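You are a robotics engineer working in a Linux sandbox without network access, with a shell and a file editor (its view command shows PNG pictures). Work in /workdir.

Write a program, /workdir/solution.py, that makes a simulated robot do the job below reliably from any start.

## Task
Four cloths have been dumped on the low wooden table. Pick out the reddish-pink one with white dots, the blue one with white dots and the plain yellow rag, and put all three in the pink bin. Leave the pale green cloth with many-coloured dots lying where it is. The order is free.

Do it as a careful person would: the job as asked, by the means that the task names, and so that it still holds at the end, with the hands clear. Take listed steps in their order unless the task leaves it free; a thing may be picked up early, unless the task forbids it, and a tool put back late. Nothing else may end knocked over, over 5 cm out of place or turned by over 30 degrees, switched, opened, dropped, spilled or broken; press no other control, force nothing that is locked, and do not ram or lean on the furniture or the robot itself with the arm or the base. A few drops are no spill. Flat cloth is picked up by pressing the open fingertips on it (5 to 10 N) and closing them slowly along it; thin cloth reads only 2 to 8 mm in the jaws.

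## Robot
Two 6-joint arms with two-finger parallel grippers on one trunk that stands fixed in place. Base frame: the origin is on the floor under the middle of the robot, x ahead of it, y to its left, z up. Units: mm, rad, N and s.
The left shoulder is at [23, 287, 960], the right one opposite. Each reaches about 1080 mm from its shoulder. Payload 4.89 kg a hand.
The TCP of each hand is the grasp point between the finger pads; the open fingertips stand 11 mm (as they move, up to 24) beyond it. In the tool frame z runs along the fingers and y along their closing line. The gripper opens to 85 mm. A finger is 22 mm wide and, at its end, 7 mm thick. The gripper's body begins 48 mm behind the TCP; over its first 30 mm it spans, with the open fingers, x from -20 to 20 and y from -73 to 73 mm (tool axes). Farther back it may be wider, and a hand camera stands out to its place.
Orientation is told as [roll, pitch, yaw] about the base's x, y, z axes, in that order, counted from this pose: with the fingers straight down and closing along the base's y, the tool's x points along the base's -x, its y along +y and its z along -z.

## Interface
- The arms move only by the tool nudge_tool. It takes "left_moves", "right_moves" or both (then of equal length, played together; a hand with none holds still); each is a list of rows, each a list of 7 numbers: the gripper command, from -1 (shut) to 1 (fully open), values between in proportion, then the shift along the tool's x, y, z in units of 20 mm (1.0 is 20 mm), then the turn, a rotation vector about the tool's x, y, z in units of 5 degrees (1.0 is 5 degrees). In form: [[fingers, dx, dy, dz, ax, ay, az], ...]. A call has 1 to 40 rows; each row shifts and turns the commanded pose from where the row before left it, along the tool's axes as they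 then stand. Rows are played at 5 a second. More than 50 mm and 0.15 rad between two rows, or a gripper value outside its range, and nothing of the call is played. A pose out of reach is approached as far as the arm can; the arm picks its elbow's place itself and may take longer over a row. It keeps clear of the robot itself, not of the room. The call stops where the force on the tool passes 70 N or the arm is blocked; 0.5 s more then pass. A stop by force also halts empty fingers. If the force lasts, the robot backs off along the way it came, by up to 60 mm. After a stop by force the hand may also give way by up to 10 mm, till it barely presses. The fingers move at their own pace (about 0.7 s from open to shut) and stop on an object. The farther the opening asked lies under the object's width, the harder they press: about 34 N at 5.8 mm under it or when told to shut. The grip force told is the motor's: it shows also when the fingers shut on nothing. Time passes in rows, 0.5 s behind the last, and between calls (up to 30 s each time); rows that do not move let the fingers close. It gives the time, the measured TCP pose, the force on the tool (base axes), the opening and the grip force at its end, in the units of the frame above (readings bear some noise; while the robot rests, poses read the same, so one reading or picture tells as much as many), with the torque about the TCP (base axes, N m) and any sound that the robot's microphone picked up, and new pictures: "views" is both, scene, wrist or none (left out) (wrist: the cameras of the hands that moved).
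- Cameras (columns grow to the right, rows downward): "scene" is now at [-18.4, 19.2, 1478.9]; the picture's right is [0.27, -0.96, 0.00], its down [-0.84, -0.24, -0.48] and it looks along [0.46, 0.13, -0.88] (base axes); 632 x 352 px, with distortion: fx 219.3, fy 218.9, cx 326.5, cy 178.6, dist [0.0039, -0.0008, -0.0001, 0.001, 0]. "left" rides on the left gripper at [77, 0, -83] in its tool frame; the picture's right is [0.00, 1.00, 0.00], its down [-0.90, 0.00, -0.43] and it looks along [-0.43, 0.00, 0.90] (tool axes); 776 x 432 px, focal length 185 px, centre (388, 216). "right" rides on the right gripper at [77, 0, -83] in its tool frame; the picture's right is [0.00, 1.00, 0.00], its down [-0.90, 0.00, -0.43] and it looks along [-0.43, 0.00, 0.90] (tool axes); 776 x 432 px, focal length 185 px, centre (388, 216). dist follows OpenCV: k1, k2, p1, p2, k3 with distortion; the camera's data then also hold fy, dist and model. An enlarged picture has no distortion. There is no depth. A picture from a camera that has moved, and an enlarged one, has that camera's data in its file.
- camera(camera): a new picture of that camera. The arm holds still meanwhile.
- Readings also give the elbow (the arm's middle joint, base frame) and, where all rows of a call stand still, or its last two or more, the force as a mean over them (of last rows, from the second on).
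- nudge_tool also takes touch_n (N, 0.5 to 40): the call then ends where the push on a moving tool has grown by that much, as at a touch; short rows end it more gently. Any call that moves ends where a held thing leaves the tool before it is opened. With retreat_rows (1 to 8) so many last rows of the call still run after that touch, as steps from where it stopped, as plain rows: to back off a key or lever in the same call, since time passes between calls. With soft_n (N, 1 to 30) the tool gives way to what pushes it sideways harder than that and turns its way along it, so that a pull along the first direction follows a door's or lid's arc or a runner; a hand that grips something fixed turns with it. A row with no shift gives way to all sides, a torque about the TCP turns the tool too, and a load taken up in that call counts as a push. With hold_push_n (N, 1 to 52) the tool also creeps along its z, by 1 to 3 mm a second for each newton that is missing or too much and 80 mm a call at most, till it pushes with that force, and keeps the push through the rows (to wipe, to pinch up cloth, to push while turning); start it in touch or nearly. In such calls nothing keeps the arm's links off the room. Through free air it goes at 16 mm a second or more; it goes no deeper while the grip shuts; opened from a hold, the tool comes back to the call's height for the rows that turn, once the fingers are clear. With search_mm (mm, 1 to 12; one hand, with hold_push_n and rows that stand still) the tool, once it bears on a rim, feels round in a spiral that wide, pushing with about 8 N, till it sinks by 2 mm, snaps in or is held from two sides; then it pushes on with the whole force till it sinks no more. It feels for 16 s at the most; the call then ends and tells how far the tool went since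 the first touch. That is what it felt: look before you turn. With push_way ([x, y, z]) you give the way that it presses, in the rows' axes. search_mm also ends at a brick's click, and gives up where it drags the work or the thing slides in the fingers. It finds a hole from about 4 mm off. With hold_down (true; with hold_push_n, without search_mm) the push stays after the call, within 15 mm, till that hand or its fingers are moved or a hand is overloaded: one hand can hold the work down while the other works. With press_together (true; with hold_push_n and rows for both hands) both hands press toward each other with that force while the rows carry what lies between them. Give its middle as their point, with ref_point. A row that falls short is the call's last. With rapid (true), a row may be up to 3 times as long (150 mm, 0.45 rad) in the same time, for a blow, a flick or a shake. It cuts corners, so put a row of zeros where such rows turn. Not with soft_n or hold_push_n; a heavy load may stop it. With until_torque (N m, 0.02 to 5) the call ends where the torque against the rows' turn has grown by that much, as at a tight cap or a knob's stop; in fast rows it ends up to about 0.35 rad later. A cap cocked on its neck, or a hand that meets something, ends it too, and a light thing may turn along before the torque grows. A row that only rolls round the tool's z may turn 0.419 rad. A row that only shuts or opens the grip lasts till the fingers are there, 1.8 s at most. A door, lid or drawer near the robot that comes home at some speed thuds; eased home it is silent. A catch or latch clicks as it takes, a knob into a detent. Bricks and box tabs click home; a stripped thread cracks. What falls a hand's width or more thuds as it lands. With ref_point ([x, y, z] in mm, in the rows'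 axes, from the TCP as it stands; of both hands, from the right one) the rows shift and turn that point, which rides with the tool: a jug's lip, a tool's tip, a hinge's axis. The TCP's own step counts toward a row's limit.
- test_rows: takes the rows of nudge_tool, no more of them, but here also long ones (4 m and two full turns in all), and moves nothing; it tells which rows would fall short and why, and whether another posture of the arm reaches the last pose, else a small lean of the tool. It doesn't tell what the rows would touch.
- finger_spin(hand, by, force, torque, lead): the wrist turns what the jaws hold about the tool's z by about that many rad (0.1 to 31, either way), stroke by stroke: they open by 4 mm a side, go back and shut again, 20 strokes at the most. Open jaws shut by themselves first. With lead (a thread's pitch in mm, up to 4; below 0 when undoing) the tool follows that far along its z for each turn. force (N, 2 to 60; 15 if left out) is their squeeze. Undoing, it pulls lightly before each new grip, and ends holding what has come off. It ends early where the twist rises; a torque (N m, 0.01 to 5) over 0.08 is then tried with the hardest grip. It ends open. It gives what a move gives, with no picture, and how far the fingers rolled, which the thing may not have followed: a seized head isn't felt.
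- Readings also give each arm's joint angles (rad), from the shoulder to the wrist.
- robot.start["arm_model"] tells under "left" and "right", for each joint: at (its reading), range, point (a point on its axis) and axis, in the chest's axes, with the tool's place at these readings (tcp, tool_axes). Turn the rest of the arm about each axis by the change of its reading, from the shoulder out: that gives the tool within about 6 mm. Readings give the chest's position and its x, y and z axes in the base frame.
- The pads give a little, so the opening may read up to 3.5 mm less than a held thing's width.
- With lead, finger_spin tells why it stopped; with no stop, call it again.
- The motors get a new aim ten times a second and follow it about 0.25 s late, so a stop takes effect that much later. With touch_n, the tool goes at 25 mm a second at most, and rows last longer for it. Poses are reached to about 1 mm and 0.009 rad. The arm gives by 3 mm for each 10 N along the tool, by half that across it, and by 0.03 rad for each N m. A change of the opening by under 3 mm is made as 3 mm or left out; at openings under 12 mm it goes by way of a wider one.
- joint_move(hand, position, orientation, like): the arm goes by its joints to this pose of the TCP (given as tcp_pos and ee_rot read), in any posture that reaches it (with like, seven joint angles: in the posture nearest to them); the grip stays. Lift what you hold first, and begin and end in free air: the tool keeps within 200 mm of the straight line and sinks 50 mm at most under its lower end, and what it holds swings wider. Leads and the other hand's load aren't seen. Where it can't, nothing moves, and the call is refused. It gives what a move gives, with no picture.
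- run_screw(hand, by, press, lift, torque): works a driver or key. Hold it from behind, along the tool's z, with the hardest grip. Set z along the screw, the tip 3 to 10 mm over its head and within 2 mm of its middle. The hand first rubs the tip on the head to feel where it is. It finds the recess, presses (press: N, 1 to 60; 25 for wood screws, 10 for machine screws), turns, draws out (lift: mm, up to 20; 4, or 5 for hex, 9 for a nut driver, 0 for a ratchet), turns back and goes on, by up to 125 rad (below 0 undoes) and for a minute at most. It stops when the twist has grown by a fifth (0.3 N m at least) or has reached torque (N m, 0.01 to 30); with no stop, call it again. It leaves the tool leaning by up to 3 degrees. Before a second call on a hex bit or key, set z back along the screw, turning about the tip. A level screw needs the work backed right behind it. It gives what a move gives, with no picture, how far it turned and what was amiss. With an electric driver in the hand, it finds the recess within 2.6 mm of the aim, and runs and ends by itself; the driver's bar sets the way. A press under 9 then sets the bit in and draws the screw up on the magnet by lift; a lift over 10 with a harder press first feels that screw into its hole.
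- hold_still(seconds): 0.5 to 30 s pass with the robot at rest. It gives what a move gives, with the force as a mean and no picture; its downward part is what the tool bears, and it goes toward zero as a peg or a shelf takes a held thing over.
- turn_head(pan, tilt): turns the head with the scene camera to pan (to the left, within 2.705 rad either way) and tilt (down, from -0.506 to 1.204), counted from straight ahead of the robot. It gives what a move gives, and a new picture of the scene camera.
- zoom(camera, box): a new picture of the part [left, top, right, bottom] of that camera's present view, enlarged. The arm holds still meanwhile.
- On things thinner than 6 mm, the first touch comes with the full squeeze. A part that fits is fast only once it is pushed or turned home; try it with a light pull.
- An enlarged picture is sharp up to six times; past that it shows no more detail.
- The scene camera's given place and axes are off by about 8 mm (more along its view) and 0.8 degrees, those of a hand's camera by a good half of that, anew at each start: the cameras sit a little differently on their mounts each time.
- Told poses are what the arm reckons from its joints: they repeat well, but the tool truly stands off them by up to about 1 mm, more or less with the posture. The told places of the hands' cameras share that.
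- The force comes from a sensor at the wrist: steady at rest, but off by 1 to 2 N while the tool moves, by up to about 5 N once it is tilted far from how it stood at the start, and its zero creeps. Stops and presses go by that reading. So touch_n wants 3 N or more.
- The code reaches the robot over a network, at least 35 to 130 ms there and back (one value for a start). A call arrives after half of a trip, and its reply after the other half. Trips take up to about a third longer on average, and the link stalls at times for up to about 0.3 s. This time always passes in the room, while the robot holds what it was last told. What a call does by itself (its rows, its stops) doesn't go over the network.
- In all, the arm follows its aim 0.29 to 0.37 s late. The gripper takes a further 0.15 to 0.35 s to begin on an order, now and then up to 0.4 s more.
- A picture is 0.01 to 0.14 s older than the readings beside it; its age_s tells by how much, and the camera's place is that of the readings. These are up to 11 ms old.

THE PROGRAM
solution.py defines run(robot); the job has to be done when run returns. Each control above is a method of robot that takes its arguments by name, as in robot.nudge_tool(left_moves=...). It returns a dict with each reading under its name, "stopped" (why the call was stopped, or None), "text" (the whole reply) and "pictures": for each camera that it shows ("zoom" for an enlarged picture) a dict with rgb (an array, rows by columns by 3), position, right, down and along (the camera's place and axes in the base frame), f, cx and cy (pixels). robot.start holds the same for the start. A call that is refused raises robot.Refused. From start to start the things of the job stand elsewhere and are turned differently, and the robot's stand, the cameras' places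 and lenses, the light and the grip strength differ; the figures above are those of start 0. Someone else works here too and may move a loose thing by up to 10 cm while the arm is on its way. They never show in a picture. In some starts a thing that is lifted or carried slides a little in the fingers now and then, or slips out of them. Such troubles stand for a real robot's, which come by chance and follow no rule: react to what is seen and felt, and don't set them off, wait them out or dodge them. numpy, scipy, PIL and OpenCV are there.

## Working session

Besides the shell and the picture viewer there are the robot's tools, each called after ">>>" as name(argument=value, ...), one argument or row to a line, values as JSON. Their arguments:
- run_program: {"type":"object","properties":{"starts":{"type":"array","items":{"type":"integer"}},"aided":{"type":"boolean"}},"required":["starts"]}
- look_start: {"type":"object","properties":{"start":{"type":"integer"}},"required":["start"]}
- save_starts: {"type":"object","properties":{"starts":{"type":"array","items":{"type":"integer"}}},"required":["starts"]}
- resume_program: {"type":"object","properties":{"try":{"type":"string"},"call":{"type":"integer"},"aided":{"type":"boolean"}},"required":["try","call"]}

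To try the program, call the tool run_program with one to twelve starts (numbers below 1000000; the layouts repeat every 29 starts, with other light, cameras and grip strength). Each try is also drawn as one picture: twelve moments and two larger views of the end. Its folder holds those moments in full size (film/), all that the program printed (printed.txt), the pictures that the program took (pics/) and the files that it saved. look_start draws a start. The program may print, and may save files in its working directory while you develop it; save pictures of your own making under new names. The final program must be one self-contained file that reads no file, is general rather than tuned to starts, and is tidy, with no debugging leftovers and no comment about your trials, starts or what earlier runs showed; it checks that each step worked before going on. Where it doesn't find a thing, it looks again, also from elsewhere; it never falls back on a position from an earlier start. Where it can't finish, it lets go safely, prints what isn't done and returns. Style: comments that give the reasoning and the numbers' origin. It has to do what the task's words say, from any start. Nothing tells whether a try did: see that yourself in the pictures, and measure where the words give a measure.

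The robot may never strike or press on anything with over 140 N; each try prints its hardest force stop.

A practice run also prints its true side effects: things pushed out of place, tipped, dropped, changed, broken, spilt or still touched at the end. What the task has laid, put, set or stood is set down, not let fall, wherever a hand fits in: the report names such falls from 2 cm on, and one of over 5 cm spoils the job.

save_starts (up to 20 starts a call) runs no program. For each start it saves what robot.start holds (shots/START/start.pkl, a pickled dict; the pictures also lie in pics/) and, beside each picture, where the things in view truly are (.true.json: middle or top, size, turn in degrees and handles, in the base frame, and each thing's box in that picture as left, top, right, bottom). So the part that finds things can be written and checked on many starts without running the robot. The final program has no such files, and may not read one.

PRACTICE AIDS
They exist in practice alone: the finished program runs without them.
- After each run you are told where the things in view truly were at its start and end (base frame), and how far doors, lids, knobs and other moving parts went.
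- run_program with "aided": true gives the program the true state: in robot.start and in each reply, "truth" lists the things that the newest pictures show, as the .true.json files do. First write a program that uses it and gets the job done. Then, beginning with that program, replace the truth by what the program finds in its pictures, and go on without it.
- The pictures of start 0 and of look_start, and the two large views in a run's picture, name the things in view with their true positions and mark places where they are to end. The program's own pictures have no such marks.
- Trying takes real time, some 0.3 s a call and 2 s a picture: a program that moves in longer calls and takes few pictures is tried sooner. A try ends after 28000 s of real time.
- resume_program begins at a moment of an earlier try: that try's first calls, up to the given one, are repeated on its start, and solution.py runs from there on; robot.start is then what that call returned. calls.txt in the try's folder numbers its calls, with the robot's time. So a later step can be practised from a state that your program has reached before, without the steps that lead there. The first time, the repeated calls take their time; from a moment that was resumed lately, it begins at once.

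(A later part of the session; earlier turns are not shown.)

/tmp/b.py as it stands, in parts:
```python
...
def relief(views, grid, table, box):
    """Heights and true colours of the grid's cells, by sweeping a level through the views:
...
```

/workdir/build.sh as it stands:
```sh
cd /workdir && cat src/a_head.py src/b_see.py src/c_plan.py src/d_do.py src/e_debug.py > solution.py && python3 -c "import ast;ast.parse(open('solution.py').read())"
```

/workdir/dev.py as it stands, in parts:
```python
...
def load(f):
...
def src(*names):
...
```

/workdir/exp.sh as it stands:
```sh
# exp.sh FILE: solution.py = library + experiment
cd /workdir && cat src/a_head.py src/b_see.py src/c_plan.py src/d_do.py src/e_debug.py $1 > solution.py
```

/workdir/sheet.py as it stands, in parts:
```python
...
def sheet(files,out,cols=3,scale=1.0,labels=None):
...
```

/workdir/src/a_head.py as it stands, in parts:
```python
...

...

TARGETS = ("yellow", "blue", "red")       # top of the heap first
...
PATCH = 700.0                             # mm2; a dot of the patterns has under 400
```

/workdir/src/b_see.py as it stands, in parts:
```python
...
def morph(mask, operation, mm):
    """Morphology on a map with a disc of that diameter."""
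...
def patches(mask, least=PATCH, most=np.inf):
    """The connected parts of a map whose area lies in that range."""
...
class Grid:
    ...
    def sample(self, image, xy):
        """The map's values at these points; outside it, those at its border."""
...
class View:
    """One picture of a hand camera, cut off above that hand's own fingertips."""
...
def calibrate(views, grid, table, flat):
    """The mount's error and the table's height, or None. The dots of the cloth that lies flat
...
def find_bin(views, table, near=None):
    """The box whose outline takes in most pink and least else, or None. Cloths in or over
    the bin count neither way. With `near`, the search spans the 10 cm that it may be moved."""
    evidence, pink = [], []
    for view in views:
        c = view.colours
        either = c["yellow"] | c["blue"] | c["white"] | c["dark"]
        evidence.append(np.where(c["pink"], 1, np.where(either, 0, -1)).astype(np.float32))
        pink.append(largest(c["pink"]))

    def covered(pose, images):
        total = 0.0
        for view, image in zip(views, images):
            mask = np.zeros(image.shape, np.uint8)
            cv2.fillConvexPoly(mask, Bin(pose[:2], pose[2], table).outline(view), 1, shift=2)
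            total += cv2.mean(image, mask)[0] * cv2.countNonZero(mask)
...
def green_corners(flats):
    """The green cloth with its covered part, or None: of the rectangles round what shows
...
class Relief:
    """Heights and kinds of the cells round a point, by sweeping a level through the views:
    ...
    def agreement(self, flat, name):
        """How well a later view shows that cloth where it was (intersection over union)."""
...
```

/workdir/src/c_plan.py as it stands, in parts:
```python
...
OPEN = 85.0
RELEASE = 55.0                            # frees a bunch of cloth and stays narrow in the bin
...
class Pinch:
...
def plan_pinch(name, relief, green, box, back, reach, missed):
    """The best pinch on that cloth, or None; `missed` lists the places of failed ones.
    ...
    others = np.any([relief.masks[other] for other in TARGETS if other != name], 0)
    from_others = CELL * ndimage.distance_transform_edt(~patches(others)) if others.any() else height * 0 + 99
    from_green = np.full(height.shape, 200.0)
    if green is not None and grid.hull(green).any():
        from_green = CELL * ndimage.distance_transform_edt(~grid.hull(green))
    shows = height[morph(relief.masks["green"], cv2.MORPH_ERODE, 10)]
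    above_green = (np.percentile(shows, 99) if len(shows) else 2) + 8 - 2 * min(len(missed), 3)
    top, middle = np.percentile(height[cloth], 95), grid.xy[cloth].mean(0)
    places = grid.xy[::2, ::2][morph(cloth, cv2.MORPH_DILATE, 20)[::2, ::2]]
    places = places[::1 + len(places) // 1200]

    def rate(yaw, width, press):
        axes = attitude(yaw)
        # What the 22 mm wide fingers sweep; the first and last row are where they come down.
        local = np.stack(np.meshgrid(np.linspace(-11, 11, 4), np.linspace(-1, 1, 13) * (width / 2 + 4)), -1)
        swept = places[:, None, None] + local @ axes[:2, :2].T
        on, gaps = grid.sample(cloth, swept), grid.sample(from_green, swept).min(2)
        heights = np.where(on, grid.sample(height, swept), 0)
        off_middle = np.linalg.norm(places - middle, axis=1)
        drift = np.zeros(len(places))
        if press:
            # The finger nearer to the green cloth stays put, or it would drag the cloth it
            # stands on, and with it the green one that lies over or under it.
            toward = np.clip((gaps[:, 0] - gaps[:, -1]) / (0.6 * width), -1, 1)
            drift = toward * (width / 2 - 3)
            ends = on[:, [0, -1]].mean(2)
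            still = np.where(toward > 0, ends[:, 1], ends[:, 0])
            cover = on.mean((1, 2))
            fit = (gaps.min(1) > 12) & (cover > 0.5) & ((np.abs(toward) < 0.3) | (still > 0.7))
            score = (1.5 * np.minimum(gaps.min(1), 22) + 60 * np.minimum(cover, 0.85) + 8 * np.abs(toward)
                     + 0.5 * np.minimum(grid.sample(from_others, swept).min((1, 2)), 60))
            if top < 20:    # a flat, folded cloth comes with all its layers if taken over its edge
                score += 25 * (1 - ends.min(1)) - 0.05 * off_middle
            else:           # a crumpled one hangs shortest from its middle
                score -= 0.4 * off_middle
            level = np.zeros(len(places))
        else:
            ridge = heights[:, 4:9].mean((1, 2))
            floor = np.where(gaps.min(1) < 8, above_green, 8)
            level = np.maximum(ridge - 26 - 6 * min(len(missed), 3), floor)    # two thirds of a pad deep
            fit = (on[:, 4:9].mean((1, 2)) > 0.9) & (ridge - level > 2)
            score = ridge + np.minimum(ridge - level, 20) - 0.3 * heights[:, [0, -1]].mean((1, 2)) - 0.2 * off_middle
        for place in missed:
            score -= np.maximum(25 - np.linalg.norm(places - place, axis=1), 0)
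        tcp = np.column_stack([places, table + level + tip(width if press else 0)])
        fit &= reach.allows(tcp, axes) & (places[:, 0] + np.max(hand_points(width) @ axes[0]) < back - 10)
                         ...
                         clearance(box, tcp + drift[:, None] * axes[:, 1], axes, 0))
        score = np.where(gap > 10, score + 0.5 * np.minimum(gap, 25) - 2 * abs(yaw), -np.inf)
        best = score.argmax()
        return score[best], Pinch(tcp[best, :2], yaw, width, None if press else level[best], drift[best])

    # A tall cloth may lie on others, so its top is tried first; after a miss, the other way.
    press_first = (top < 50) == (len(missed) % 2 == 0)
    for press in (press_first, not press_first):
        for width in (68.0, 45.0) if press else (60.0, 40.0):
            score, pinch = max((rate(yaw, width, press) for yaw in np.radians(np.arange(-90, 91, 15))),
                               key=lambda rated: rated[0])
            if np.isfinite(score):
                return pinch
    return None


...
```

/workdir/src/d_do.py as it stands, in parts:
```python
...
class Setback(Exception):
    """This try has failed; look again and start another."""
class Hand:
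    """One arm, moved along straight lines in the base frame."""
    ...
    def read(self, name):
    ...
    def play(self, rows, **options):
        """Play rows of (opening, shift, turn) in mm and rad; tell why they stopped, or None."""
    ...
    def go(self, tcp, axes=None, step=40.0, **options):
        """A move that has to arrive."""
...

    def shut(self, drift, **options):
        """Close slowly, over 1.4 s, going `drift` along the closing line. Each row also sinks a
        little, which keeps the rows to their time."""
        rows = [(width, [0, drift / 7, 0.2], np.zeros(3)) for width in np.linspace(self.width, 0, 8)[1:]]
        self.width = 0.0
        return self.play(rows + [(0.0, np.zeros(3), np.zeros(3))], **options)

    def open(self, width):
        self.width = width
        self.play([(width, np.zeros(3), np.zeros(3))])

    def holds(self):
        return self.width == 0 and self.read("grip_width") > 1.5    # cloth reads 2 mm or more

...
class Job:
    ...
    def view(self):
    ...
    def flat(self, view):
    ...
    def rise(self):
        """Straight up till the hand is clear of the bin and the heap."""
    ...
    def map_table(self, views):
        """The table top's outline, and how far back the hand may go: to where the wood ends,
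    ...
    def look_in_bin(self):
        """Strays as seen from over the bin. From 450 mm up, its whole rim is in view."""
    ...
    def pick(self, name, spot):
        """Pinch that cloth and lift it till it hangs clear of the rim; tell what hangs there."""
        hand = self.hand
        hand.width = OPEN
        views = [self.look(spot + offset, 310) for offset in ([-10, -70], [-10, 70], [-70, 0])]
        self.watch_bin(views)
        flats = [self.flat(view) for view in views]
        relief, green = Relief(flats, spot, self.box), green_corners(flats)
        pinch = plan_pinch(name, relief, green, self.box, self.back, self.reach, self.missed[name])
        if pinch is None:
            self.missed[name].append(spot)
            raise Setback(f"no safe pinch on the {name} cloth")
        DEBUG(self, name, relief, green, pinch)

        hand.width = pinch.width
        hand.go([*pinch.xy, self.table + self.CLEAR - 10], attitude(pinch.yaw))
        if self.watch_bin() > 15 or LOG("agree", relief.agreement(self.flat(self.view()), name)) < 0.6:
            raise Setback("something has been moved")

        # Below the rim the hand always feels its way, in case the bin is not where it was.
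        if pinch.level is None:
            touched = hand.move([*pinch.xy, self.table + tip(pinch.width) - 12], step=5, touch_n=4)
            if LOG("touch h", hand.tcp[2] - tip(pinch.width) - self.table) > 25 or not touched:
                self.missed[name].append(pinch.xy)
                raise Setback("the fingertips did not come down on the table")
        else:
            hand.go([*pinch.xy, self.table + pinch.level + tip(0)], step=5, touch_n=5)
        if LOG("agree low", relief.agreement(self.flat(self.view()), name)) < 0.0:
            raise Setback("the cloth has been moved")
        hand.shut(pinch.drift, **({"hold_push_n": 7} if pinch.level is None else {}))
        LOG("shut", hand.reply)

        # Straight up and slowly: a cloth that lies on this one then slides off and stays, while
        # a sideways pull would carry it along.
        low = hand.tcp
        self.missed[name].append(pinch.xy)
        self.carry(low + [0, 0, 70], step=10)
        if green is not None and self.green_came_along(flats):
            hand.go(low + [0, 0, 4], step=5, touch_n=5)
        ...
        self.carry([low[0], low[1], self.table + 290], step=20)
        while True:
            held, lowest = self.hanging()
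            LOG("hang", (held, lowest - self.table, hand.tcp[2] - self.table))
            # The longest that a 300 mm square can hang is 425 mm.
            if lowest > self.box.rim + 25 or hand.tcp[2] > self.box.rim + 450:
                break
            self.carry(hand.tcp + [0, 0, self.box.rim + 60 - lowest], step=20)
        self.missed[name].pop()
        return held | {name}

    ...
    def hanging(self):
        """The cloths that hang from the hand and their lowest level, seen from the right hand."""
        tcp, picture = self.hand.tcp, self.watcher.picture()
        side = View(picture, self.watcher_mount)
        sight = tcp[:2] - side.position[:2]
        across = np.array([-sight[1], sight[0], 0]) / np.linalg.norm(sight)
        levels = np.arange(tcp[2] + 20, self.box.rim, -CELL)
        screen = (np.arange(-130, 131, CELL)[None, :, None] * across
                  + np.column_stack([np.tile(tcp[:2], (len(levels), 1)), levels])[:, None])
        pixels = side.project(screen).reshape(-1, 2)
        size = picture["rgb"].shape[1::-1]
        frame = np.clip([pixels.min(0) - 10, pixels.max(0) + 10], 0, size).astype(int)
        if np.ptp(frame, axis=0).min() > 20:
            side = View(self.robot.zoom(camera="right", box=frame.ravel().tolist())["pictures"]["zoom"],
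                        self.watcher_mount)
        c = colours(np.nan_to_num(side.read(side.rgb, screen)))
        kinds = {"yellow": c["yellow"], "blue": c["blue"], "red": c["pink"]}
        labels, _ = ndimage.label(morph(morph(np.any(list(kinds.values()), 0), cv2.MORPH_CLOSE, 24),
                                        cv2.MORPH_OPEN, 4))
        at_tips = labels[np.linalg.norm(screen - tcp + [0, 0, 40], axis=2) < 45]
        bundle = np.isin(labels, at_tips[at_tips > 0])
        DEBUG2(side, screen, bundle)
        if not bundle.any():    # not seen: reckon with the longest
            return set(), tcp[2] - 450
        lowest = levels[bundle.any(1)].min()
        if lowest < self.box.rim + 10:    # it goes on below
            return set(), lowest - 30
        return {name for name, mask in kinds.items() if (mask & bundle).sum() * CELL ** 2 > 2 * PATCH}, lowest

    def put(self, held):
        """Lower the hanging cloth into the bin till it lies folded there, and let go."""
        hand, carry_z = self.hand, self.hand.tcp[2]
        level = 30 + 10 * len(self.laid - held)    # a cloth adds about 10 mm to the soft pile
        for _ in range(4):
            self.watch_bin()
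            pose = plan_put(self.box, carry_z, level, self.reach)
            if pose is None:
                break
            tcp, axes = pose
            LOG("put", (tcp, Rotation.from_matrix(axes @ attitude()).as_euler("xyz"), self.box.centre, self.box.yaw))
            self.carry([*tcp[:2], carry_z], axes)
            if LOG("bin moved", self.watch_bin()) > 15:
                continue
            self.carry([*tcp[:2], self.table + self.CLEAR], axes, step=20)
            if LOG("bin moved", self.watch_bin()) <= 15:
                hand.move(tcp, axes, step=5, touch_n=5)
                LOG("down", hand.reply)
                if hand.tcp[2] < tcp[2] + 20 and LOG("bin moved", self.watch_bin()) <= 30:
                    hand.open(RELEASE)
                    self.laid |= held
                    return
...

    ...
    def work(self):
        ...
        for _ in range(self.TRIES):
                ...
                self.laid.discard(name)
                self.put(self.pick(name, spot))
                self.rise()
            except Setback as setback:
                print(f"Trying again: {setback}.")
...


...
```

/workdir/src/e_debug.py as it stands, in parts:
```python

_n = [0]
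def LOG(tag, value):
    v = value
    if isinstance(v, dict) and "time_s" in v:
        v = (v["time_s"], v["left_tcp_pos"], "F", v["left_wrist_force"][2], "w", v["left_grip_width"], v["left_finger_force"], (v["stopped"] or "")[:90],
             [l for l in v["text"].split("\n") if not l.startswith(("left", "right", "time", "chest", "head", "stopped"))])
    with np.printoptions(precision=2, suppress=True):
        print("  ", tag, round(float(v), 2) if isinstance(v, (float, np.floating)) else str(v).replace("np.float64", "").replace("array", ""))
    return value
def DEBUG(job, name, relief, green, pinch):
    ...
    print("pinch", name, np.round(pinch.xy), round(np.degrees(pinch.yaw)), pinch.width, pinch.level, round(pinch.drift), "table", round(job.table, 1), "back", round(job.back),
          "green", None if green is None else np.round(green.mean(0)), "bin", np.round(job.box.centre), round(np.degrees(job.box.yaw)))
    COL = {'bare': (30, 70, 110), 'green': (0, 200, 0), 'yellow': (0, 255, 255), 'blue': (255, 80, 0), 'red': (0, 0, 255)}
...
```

View /workdir/v/a.jpg

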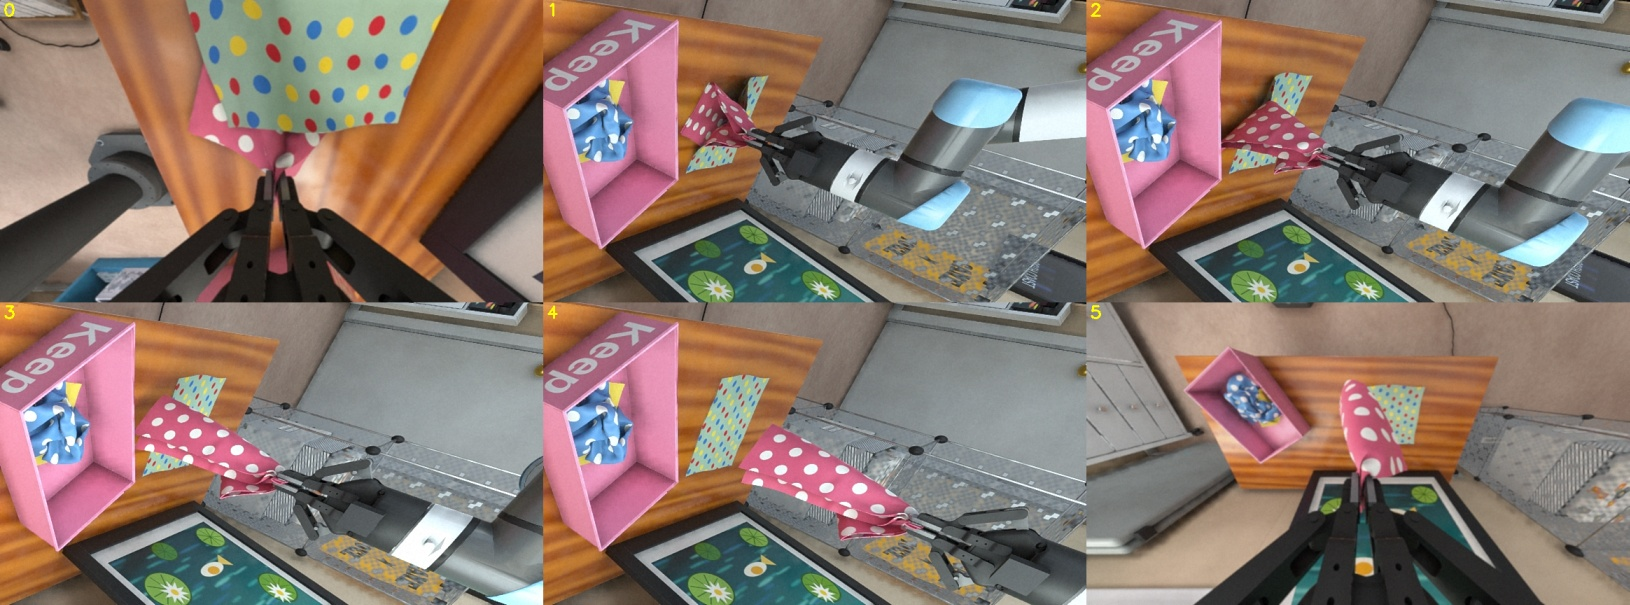

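```bash
cd /workdir && python3 - <<'E'
def sub(p,a,b):
    s=open(p).read(); assert s.count(a)==1,(p,a,s.count(a)); open(p,'w').write(s.replace(a,b))
B,C,D='src/b_see.py','src/c_plan.py','src/d_do.py'
sub(B,'''    """The box whose outline takes in most pink and least else, or None. Cloths in or over
    the bin count neither way. With `near`, the search spans the 10 cm that it may be moved."""''',
'''    """The box whose outline takes in most pink and least else, or None; `near` is where it
    stood last. Cloths and the hand in or over it count neither way, and other colours count
    little against it, since its glossy walls mirror the wood.\"""''')
sub(B,'''        either = c["yellow"] | c["blue"] | c["white"] | c["dark"]
        evidence.append(np.where(c["pink"], 1, np.where(either, 0, -1)).astype(np.float32))''',
'''        either = ndimage.binary_dilation(c["yellow"] | c["blue"] | c["white"] | c["dark"])
        evidence.append(np.where(c["pink"], 1, np.where(either, 0, -0.3)).astype(np.float32))''')
sub(C,'''            if top < 20:    # a flat, folded cloth comes with all its layers if taken over its edge
                score += 25 * (1 - ends.min(1)) - 0.05 * off_middle
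            else:           # a crumpled one hangs shortest from its middle
''','''            if top < 20:
                # A flat, folded cloth comes with all its layers if the moving fingers start
                # beside it. Taken by its upper layers, it opens and flips what lies on it.
                lands = grid.sample(fringe, swept[:, [0, -1]]).mean(2)
                score -= 30 * ((1 + toward) * lands[:, 0] + (1 - toward) * lands[:, 1]) + 0.05 * off_middle
            else:    # a crumpled one hangs shortest from its middle
''')
sub(C,'''    places = grid.xy[::2, ::2][morph(cloth, cv2.MORPH_DILATE, 20)[::2, ::2]]''',
'''    fringe = morph(cloth, cv2.MORPH_DILATE, 14)    # a fingertip's half thickness and the map's error
    places = grid.xy[::2, ::2][fringe[::2, ::2]]''')
sub(C,'''        for width in (68.0, 45.0) if press else (60.0, 40.0):
            score, pinch = max((rate(yaw, width, press) for yaw in np.radians(np.arange(-90, 91, 15))),
                               key=lambda rated: rated[0])
''','''        for widths in ((68.0, 82.0), (45.0,)) if press else ((60.0,), (40.0,)):
            score, pinch = max((rate(yaw, width, press) for yaw in np.radians(np.arange(-90, 91, 15))
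                                for width in widths), key=lambda rated: rated[0])
''')
sub(D,'''    def shut(self, drift, **options):
        """Close slowly, over 1.4 s, going `drift` along the closing line. Each row also sinks a
        little, which keeps the rows to their time."""
        rows = [(width, [0, drift / 7, 0.2], np.zeros(3)) for width in np.linspace(self.width, 0, 8)[1:]]
        self.width = 0.0
        return self.play(rows + [(0.0, np.zeros(3), np.zeros(3))], **options)

    def open(self, width):
        self.width = width
        self.play([(width, np.zeros(3), np.zeros(3))])
''','''    def set_jaws(self, width):
        self.width = width
        self.play([(width, np.zeros(3), np.zeros(3))])

    def gather(self, drift):
        """Close slowly, over 1.4 s, while pressing with 7 N and going `drift` along the closing line."""
        rows = [(width, [0, drift / 7, 0.2], np.zeros(3)) for width in np.linspace(self.width, 0, 8)[1:]]
        self.width = 0.0
        self.play(rows + [(0.0, np.zeros(3), np.zeros(3))], hold_push_n=7)
''')
sub(D,'''        if LOG("agree low", relief.agreement(self.flat(self.view()), name)) < 0.0:
            raise Setback("the cloth has been moved")
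        hand.shut(pinch.drift, **({"hold_push_n": 7} if pinch.level is None else {}))
''','''        if LOG("agree low", relief.agreement(self.flat(self.view()), name)) < 0.5 and len(missed) < 2:
            missed.append(pinch.xy)
            raise Setback("the cloth has been moved")
        if pinch.level is None:
            hand.gather(pinch.drift)
        else:
            hand.set_jaws(0.0)
''')
s=open(D).read()
s=s.replace('hand.open(RELEASE)','hand.set_jaws(RELEASE)')
s=s.replace('''        hand = self.hand
        hand.width = OPEN
        views''','''        hand, missed = self.hand, self.missed[name]
        hand.width = OPEN
        views''').replace('self.reach, self.missed[name])','self.reach, missed)').replace('self.missed[name].append','missed.append').replace('self.missed[name].pop()','missed.pop()')
open(D,'w').write(s)
sub(D,'''        kinds = {"yellow": c["yellow"], "blue": c["blue"], "red": c["pink"]}
        labels, _ = ndimage.label(morph(morph(np.any(list(kinds.values()), 0), cv2.MORPH_CLOSE, 24),
                                        cv2.MORPH_OPEN, 4))
''','''        # Opening drops the speckles of the room behind; closing bridges the cloths' dots.
        kinds = {name: patches(morph(c[colour], cv2.MORPH_OPEN, 6), PATCH / 2)
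                 for name, colour in zip(TARGETS, ("yellow", "blue", "pink"))}
        labels, _ = ndimage.label(morph(np.any(list(kinds.values()), 0), cv2.MORPH_CLOSE, 24))
''')
s=open('src/e_debug.py').read()
s=s.replace('_n = [0]','''_n = [0]
_print = print
def print(*a, quiet=False):
    with open("log.txt", "a") as f: _print(*a, file=f)
    if not quiet: _print(*a)''').replace('''.replace("array", ""))''','''.replace("array", ""), quiet=True)''').replace('round(np.degrees(job.box.yaw)))','round(np.degrees(job.box.yaw)), quiet=True)')
open('src/e_debug.py','w').write(s)
E
cat > t6.py <<'E'
# replay a run's pictures through planner, bin finder and hang measurement
from dev import *
from sheet import sheet
import os,sys
G=src(); globals().update(G)
os.system('rm -f tmp/plan* tmp/hang* tmp/log.txt')
TRUE={1:(696,2,120),13:(769,165,-96),8:(846,-102,-148),7:(673,-11,91)}
for s in TRUE:
    r=f'/workdir/runs/008_start{s}/pics/'
    L=[load(f) for f in sorted(glob.glob(r+'*left.png'))]
    st=pickle.load(open(f'/workdir/shots/{s}/start.pkl','rb'))
    class Rb: start=st
    j=Job(Rb); j.table=455.
    V=[View(p) for p in L[2:6]]; j.map_table(V[:1])
    j.mount,j.table=calibrate(V[2:]+V[:2],j.grid,455.,j.flat(V[2]).masks['green'])
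    V=[View(p,j.mount) for p in L]
    j.box=find_bin([V[6]],j.table); print(s,TRUE[s],np.round(j.box.centre),round(np.degrees(j.box.yaw)))
    R=[View(load(f)) for f in sorted(glob.glob(r+'*right.png'))[1:]]
    out=[]
    for v in R:
        b=find_bin([v],j.table,j.box); out.append('-' if b is None else '%d,%d'%tuple(b.centre))
    print(' '.join(out))
    idx=[i for i in range(7,len(V)-2) if all(abs(V[k].position[2]-765)<12 for k in (i,i+1,i+2))]
    os.chdir('/workdir/tmp')
    for i,n in zip(idx,('yellow','blue','red')):
        b=find_bin(V[i:i+3]+R[:1],j.table,j.box); print(np.round(b.centre),round(np.degrees(b.yaw)),end=' ')
        if n!='red': continue
        fl=[j.flat(v) for v in V[i:i+3]]
        Rl=Relief(fl,[650,358],j.box); gr=green_corners(fl); t=time.time()
        p=plan_pinch(n,Rl,gr,j.box,j.back,j.reach,[]); DEBUG(j,n,Rl,gr,p); print(vars(p),time.time()-t)
os.chdir('/workdir')
sheet(sorted(glob.glob('tmp/plan*')),'v/a.jpg',2,0.9)
E
python3 t6.py
```

```text
1 (696, 2, 120) [690.  -9.] 120
703,0 703,1 702,1 703,1 703,0 703,0 704,0 703,1 703,1 703,0 703,1 703,1 703,1 702,1 702,1 703,1 703,1 703,1 705,-2 705,-2 705,-2 703,0 703,1 703,1 703,1 703,1 703,1 703,1 702,0 702,1 704,0 704,0 705,-2Traceback (most recent call last):
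  File "/workdir/t6.py", line 26, in <module>
    b=find_bin(V[i:i+3]+R[:1],j.table,j.box); print(np.round(b.centre),round(np.degrees(b.yaw)),end=' ')
                                              ~~~~~^^^^^^^^^^^^^^^^^^^^^^^^^^^^^^^^^^^^^^^^^^^^^^^^^^^^^
TypeError: print() got an unexpected keyword argument 'end'
```

View /workdir/v/a.jpg

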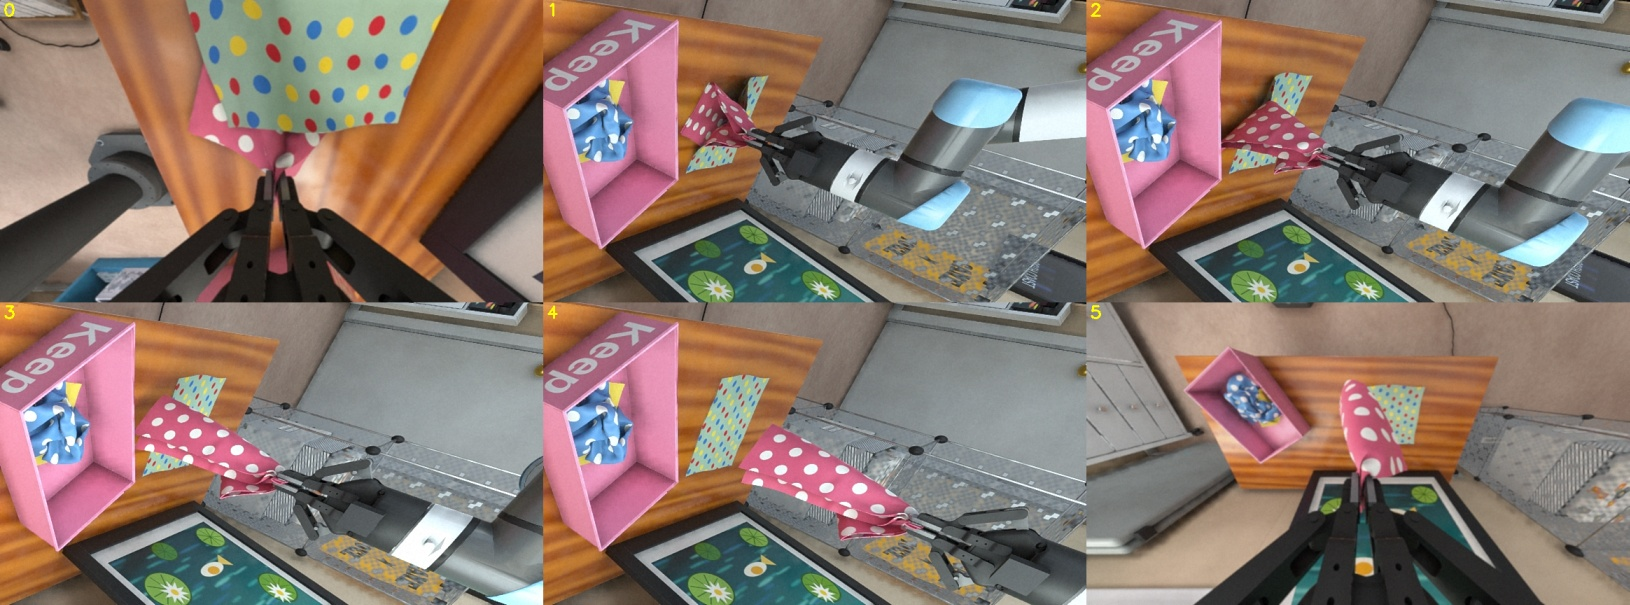

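```bash
cd /workdir && sed -i 's/^def print(\*a, quiet=False):/def print(*a, quiet=False, **k):/; s/if not quiet: _print(\*a)/if not quiet: _print(*a, **k)/' src/e_debug.py && python3 t6.py
```

```text
1 (696, 2, 120) [690.  -9.] 120
703,0 703,1 702,1 703,1 703,0 703,0 704,0 703,1 703,1 703,0 703,1 703,1 703,1 702,1 702,1 703,1 703,1 703,1 705,-2 705,-2 705,-2 703,0 703,1 703,1 703,1 703,1 703,1 703,1 702,0 702,1 704,0 704,0 705,-2
[688.  -6.] 119 [688.  -5.] 119 [693.  -4.] 120 {'xy': array([674., 310.]), 'yaw': np.float64(0.7853981633974483), 'width': 68.0, 'level': None, 'drift': np.float64(31.0)} 0.16610431671142578
13 (769, 165, -96) [764. 163.] 84
776,177 775,178 776,179 775,177 775,179 776,179 777,179 775,175 776,177 776,178 776,178 776,179 776,176 776,179 775,176 776,176 776,176 776,176 776,180 776,176 776,177 777,176 778,178 776,176 776,176 776,176 776,179 776,176
[764. 163.] 84 [765. 163.] 84 [765. 163.] 84 {'xy': array([678., 330.]), 'yaw': np.float64(-1.5707963267948966), 'width': 82.0, 'level': None, 'drift': np.float64(1.5447154471544717)} 0.17554783821105957
8 (846, -102, -148) [ 841. -108.] 31
844,-95 842,-95 842,-96 844,-95 844,-95 842,-95 842,-95 844,-95 843,-95 842,-96 844,-95 843,-95 844,-95 844,-95 844,-95 844,-96 843,-96 844,-95 843,-95 843,-95 842,-96 844,-95 844,-95 843,-95 843,-97 844,-95 843,-95 844,-95 844,-95
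[ 844. -102.] 32 [ 845. -102.] 32 [ 842. -104.] 31 {'xy': array([678., 310.]), 'yaw': np.float64(0.7853981633974483), 'width': 68.0, 'level': None, 'drift': np.float64(31.0)} 0.16336989402770996
7 (673, -11, 91) [671.  -8.] 91
664,-7 665,-7 664,-7 664,-6 664,-7 664,-7 664,-7 664,-8 664,-8 664,-6 664,-6 665,-7 665,-7 664,-7 665,-7 664,-8 664,-7 664,-7 665,-6 665,-7 664,-7 665,-7 665,-7 665,-7 663,-8 664,-8 664,-7 664,-8 664,-7 664,-8
[673.  -5.] 91 [675.  -6.] 91 [669.  -7.] 91 {'xy': array([678., 310.]), 'yaw': np.float64(0.7853981633974483), 'width': 68.0, 'level': None, 'drift': np.float64(31.0)} 0.1858367919921875
```

View /workdir/v/a.jpg

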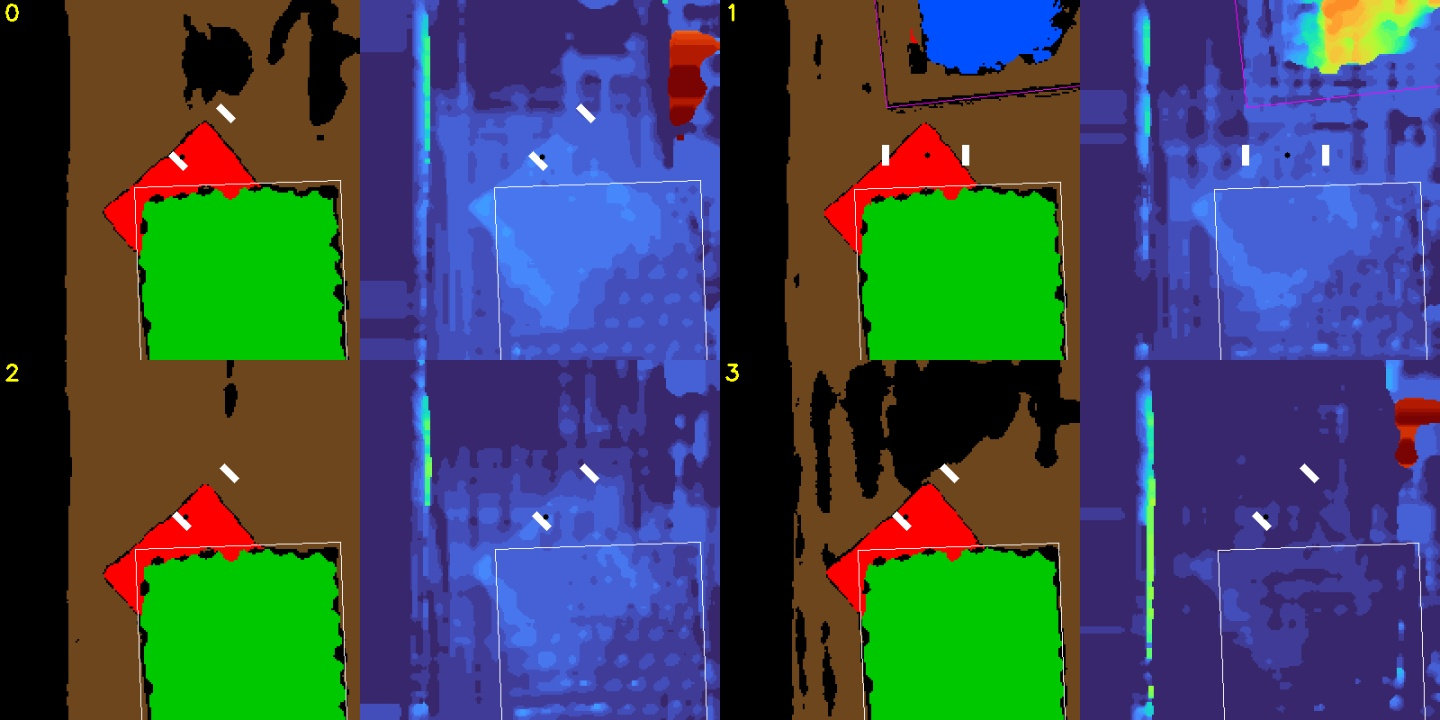

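```bash
cd /workdir && cat > ed.py <<'E'
def sub(p,a,b):
    s=open(p).read(); assert s.count(a)==1,(p,a,s.count(a)); open(p,'w').write(s.replace(a,b))
A,B,C,D='src/a_head.py','src/b_see.py','src/c_plan.py','src/d_do.py'
E
python3 - <<'E'
from ed import *
sub(C,'''            ends = on[:, [0, -1]].mean(2)
            still = np.where(toward > 0, ends[:, 1], ends[:, 0])
            cover = on.mean((1, 2))
            fit = (gaps.min(1) > 12) & (cover > 0.5) & ((np.abs(toward) < 0.3) | (still > 0.7))
            score = (1.5 * np.minimum(gaps.min(1), 22) + 60 * np.minimum(cover, 0.85) + 8 * np.abs(toward)
''','''            still = np.where(toward > 0, on[:, -1].mean(1), on[:, 0].mean(1))
            fit = (gaps.min(1) > 12) & (on.mean((1, 2)) > 0.5) & ((np.abs(toward) < 0.3) | (still > 0.7))
            cover = grid.sample(core, swept).mean((1, 2))
            score = (1.5 * np.minimum(gaps.min(1), 22) + 60 * np.minimum(cover, 0.85) + 8 * np.abs(toward)
''')
sub(C,'''    fringe = morph(cloth, cv2.MORPH_DILATE, 14)    # a fingertip's half thickness and the map's error
''','''    # 6 mm either side of the cloth's edge cover a fingertip's half thickness and the map's error.
    core, fringe = morph(cloth, cv2.MORPH_ERODE, 12), morph(cloth, cv2.MORPH_DILATE, 12)
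''')
sub(D,'''                self.put(self.pick(name, spot))
                self.rise()
''','''                held = self.pick(name, spot)
                self.put(held)
                # What has come to lie over the rim is laid again before it gets buried.
                found = {name: spot for name, spot in self.look_in_bin().items() if name in held}
''')
E
python3 t6.py | grep xy
cat > tmp/x1.py <<'E'

def run(robot):
    h=Hand(robot,'left'); h.width=0.0
    h.set_jaws(60); h.go(h.tcp+[0,0,150])
    print(h.reply['time_s']); h.set_jaws(0.0); print(h.reply['text'])
    for k in range(3):
        h.go(h.tcp+[0,0,20]); print(h.read('grip_width'),h.read('finger_force'))
E
sh exp.sh tmp/x1.py
```

```text
[688.  -6.] 119 [688.  -5.] 119 [693.  -4.] 120 {'xy': array([670., 302.]), 'yaw': np.float64(-0.2617993877991494), 'width': 68.0, 'level': None, 'drift': np.float64(31.0)} 0.1866748332977295
[764. 163.] 84 [765. 163.] 84 [765. 163.] 84 {'xy': array([678., 330.]), 'yaw': np.float64(-1.5707963267948966), 'width': 82.0, 'level': None, 'drift': np.float64(1.5447154471544717)} 0.18899130821228027
[ 844. -102.] 32 [ 845. -102.] 32 [ 842. -104.] 31 {'xy': array([670., 306.]), 'yaw': np.float64(-0.2617993877991494), 'width': 68.0, 'level': None, 'drift': np.float64(31.0)} 0.18173718452453613
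[673.  -5.] 91 [675.  -6.] 91 [669.  -7.] 91 {'xy': array([686., 310.]), 'yaw': np.float64(0.7853981633974483), 'width': 68.0, 'level': None, 'drift': np.float64(31.0)} 0.19242429733276367
```

>>> resume_program(
  try="008_start1",
  call=96,
)

```text
start 1: the program ran to its end; ended at 160 s after 6 calls; force stops 0; side effects: none; picture: runs/010_start1/film.png
truly, at the start (base frame, mm): cotton square middle [670.0, 400.0, 458.0], its own corners [[679.0, 292.0, 456.0], [684.0, 297.0, 458.0], [680.0, 299.0, 459.0], [675.0, 299.0, 462.0]], 27% lying open; keep bin middle [696.0, 2.0, 505.0], turned 120.0 degrees; cotton square middle [774.0, 360.0, 471.0], its own corners [[674.0, 460.0, 461.0], [674.0, 264.0, 456.0], [867.0, 340.0, 456.0], [842.0, 465.0, 456.0]], 42% lying open; cleaning rag middle [719.0, 402.0, 491.0], its own corners [[644.0, 476.0, 468.0], [668.0, 340.0, 460.0], [783.0, 340.0, 491.0], [783.0, 482.0, 457.0]], 46% lying open; painting cloth middle [718.0, 478.0, 458.0], its own corners [[833.0, 588.0, 456.0], [615.0, 593.0, 456.0], [608.0, 374.0, 462.0], [825.0, 368.0, 456.0]], 100% lying open; framed picture middle [1031.0, 435.0, 872.0], turned -90.0 degrees
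truly, at the end (base frame, mm): cotton square middle [678.0, 398.0, 459.0], its own corners [[700.0, 293.0, 456.0], [704.0, 298.0, 458.0], [681.0, 306.0, 476.0], [678.0, 310.0, 481.0]], 26% lying open; keep bin middle [696.0, 2.0, 505.0], turned 120.0 degrees; cotton square middle [670.0, -24.0, 489.0], its own corners [[620.0, -59.0, 464.0], [748.0, -70.0, 459.0], [673.0, 58.0, 461.0], [672.0, -47.0, 463.0]], 21% lying open; cleaning rag middle [676.0, -16.0, 465.0], its own corners [[721.0, -46.0, 459.0], [707.0, -56.0, 461.0], [758.0, -37.0, 459.0], [620.0, 58.0, 461.0]], 38% lying open; painting cloth middle [720.0, 476.0, 459.0], its own corners [[831.0, 590.0, 456.0], [613.0, 589.0, 456.0], [615.0, 370.0, 462.0], [830.0, 370.0, 456.0]], 100% lying open; framed picture middle [1031.0, 435.0, 872.0], turned -90.0 degrees
155.4
time_s: 157.4
left_tcp_pos: [683.2, 329.5, 630.0]
left_ee_rot: [0.003, -0.002, -1.576]
left_wrist_force: [-0.3, -0.9, -0.5]
left_mean force: [-0.23, -1.06, -0.36]
left_moment: [0.13, -0.04, -0.01]
left_grip_width: 0.0
left_finger_force: 24.9
left_joint angles: [-0.072, 0.911, 0.0, 1.758, 2.672, 1.569, -1.648]
left_elbow: [394.9, 436.9, 1220.8]
right_tcp_pos: [600.5, -439.8, 870.4]
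right_ee_rot: [0.7, -0.25, -0.004]
right_wrist_force: [0.4, 0.6, -1.3]
right_mean force: [0.31, 0.59, -1.18]
right_moment: [0.09, 0.01, -0.02]
right_grip_width: 85.2
right_finger_force: 0.1
right_joint angles: [-0.6, 0.339, 0.0, 2.046, 2.112, 0.878, -0.787]
right_elbow: [180.2, -494.1, 1360.8]
left joints allow a turn about the tool's z of: [1.396, -4.712]
chest position: [-0.1, -0.1, 960.1]
chest axes: [[1.0, 0.0, 0.0], [0.0, 1.0, 0.0], [0.0, 0.0, 1.0]]
head pan, tilt: [0.086, 1.091]
0.0 25.1
0.0 24.2
0.0 24.8
```

```bash
cd /workdir && python3 - <<'E'
from ed import *
sub(D,'''self.read("grip_width") > 1.5    # cloth reads 2 mm or more''','''self.read("grip_width") > 0.6    # empty jaws read 0, cloth about 2 mm up''')
E
sh build.sh
```

```text
(no output)
```

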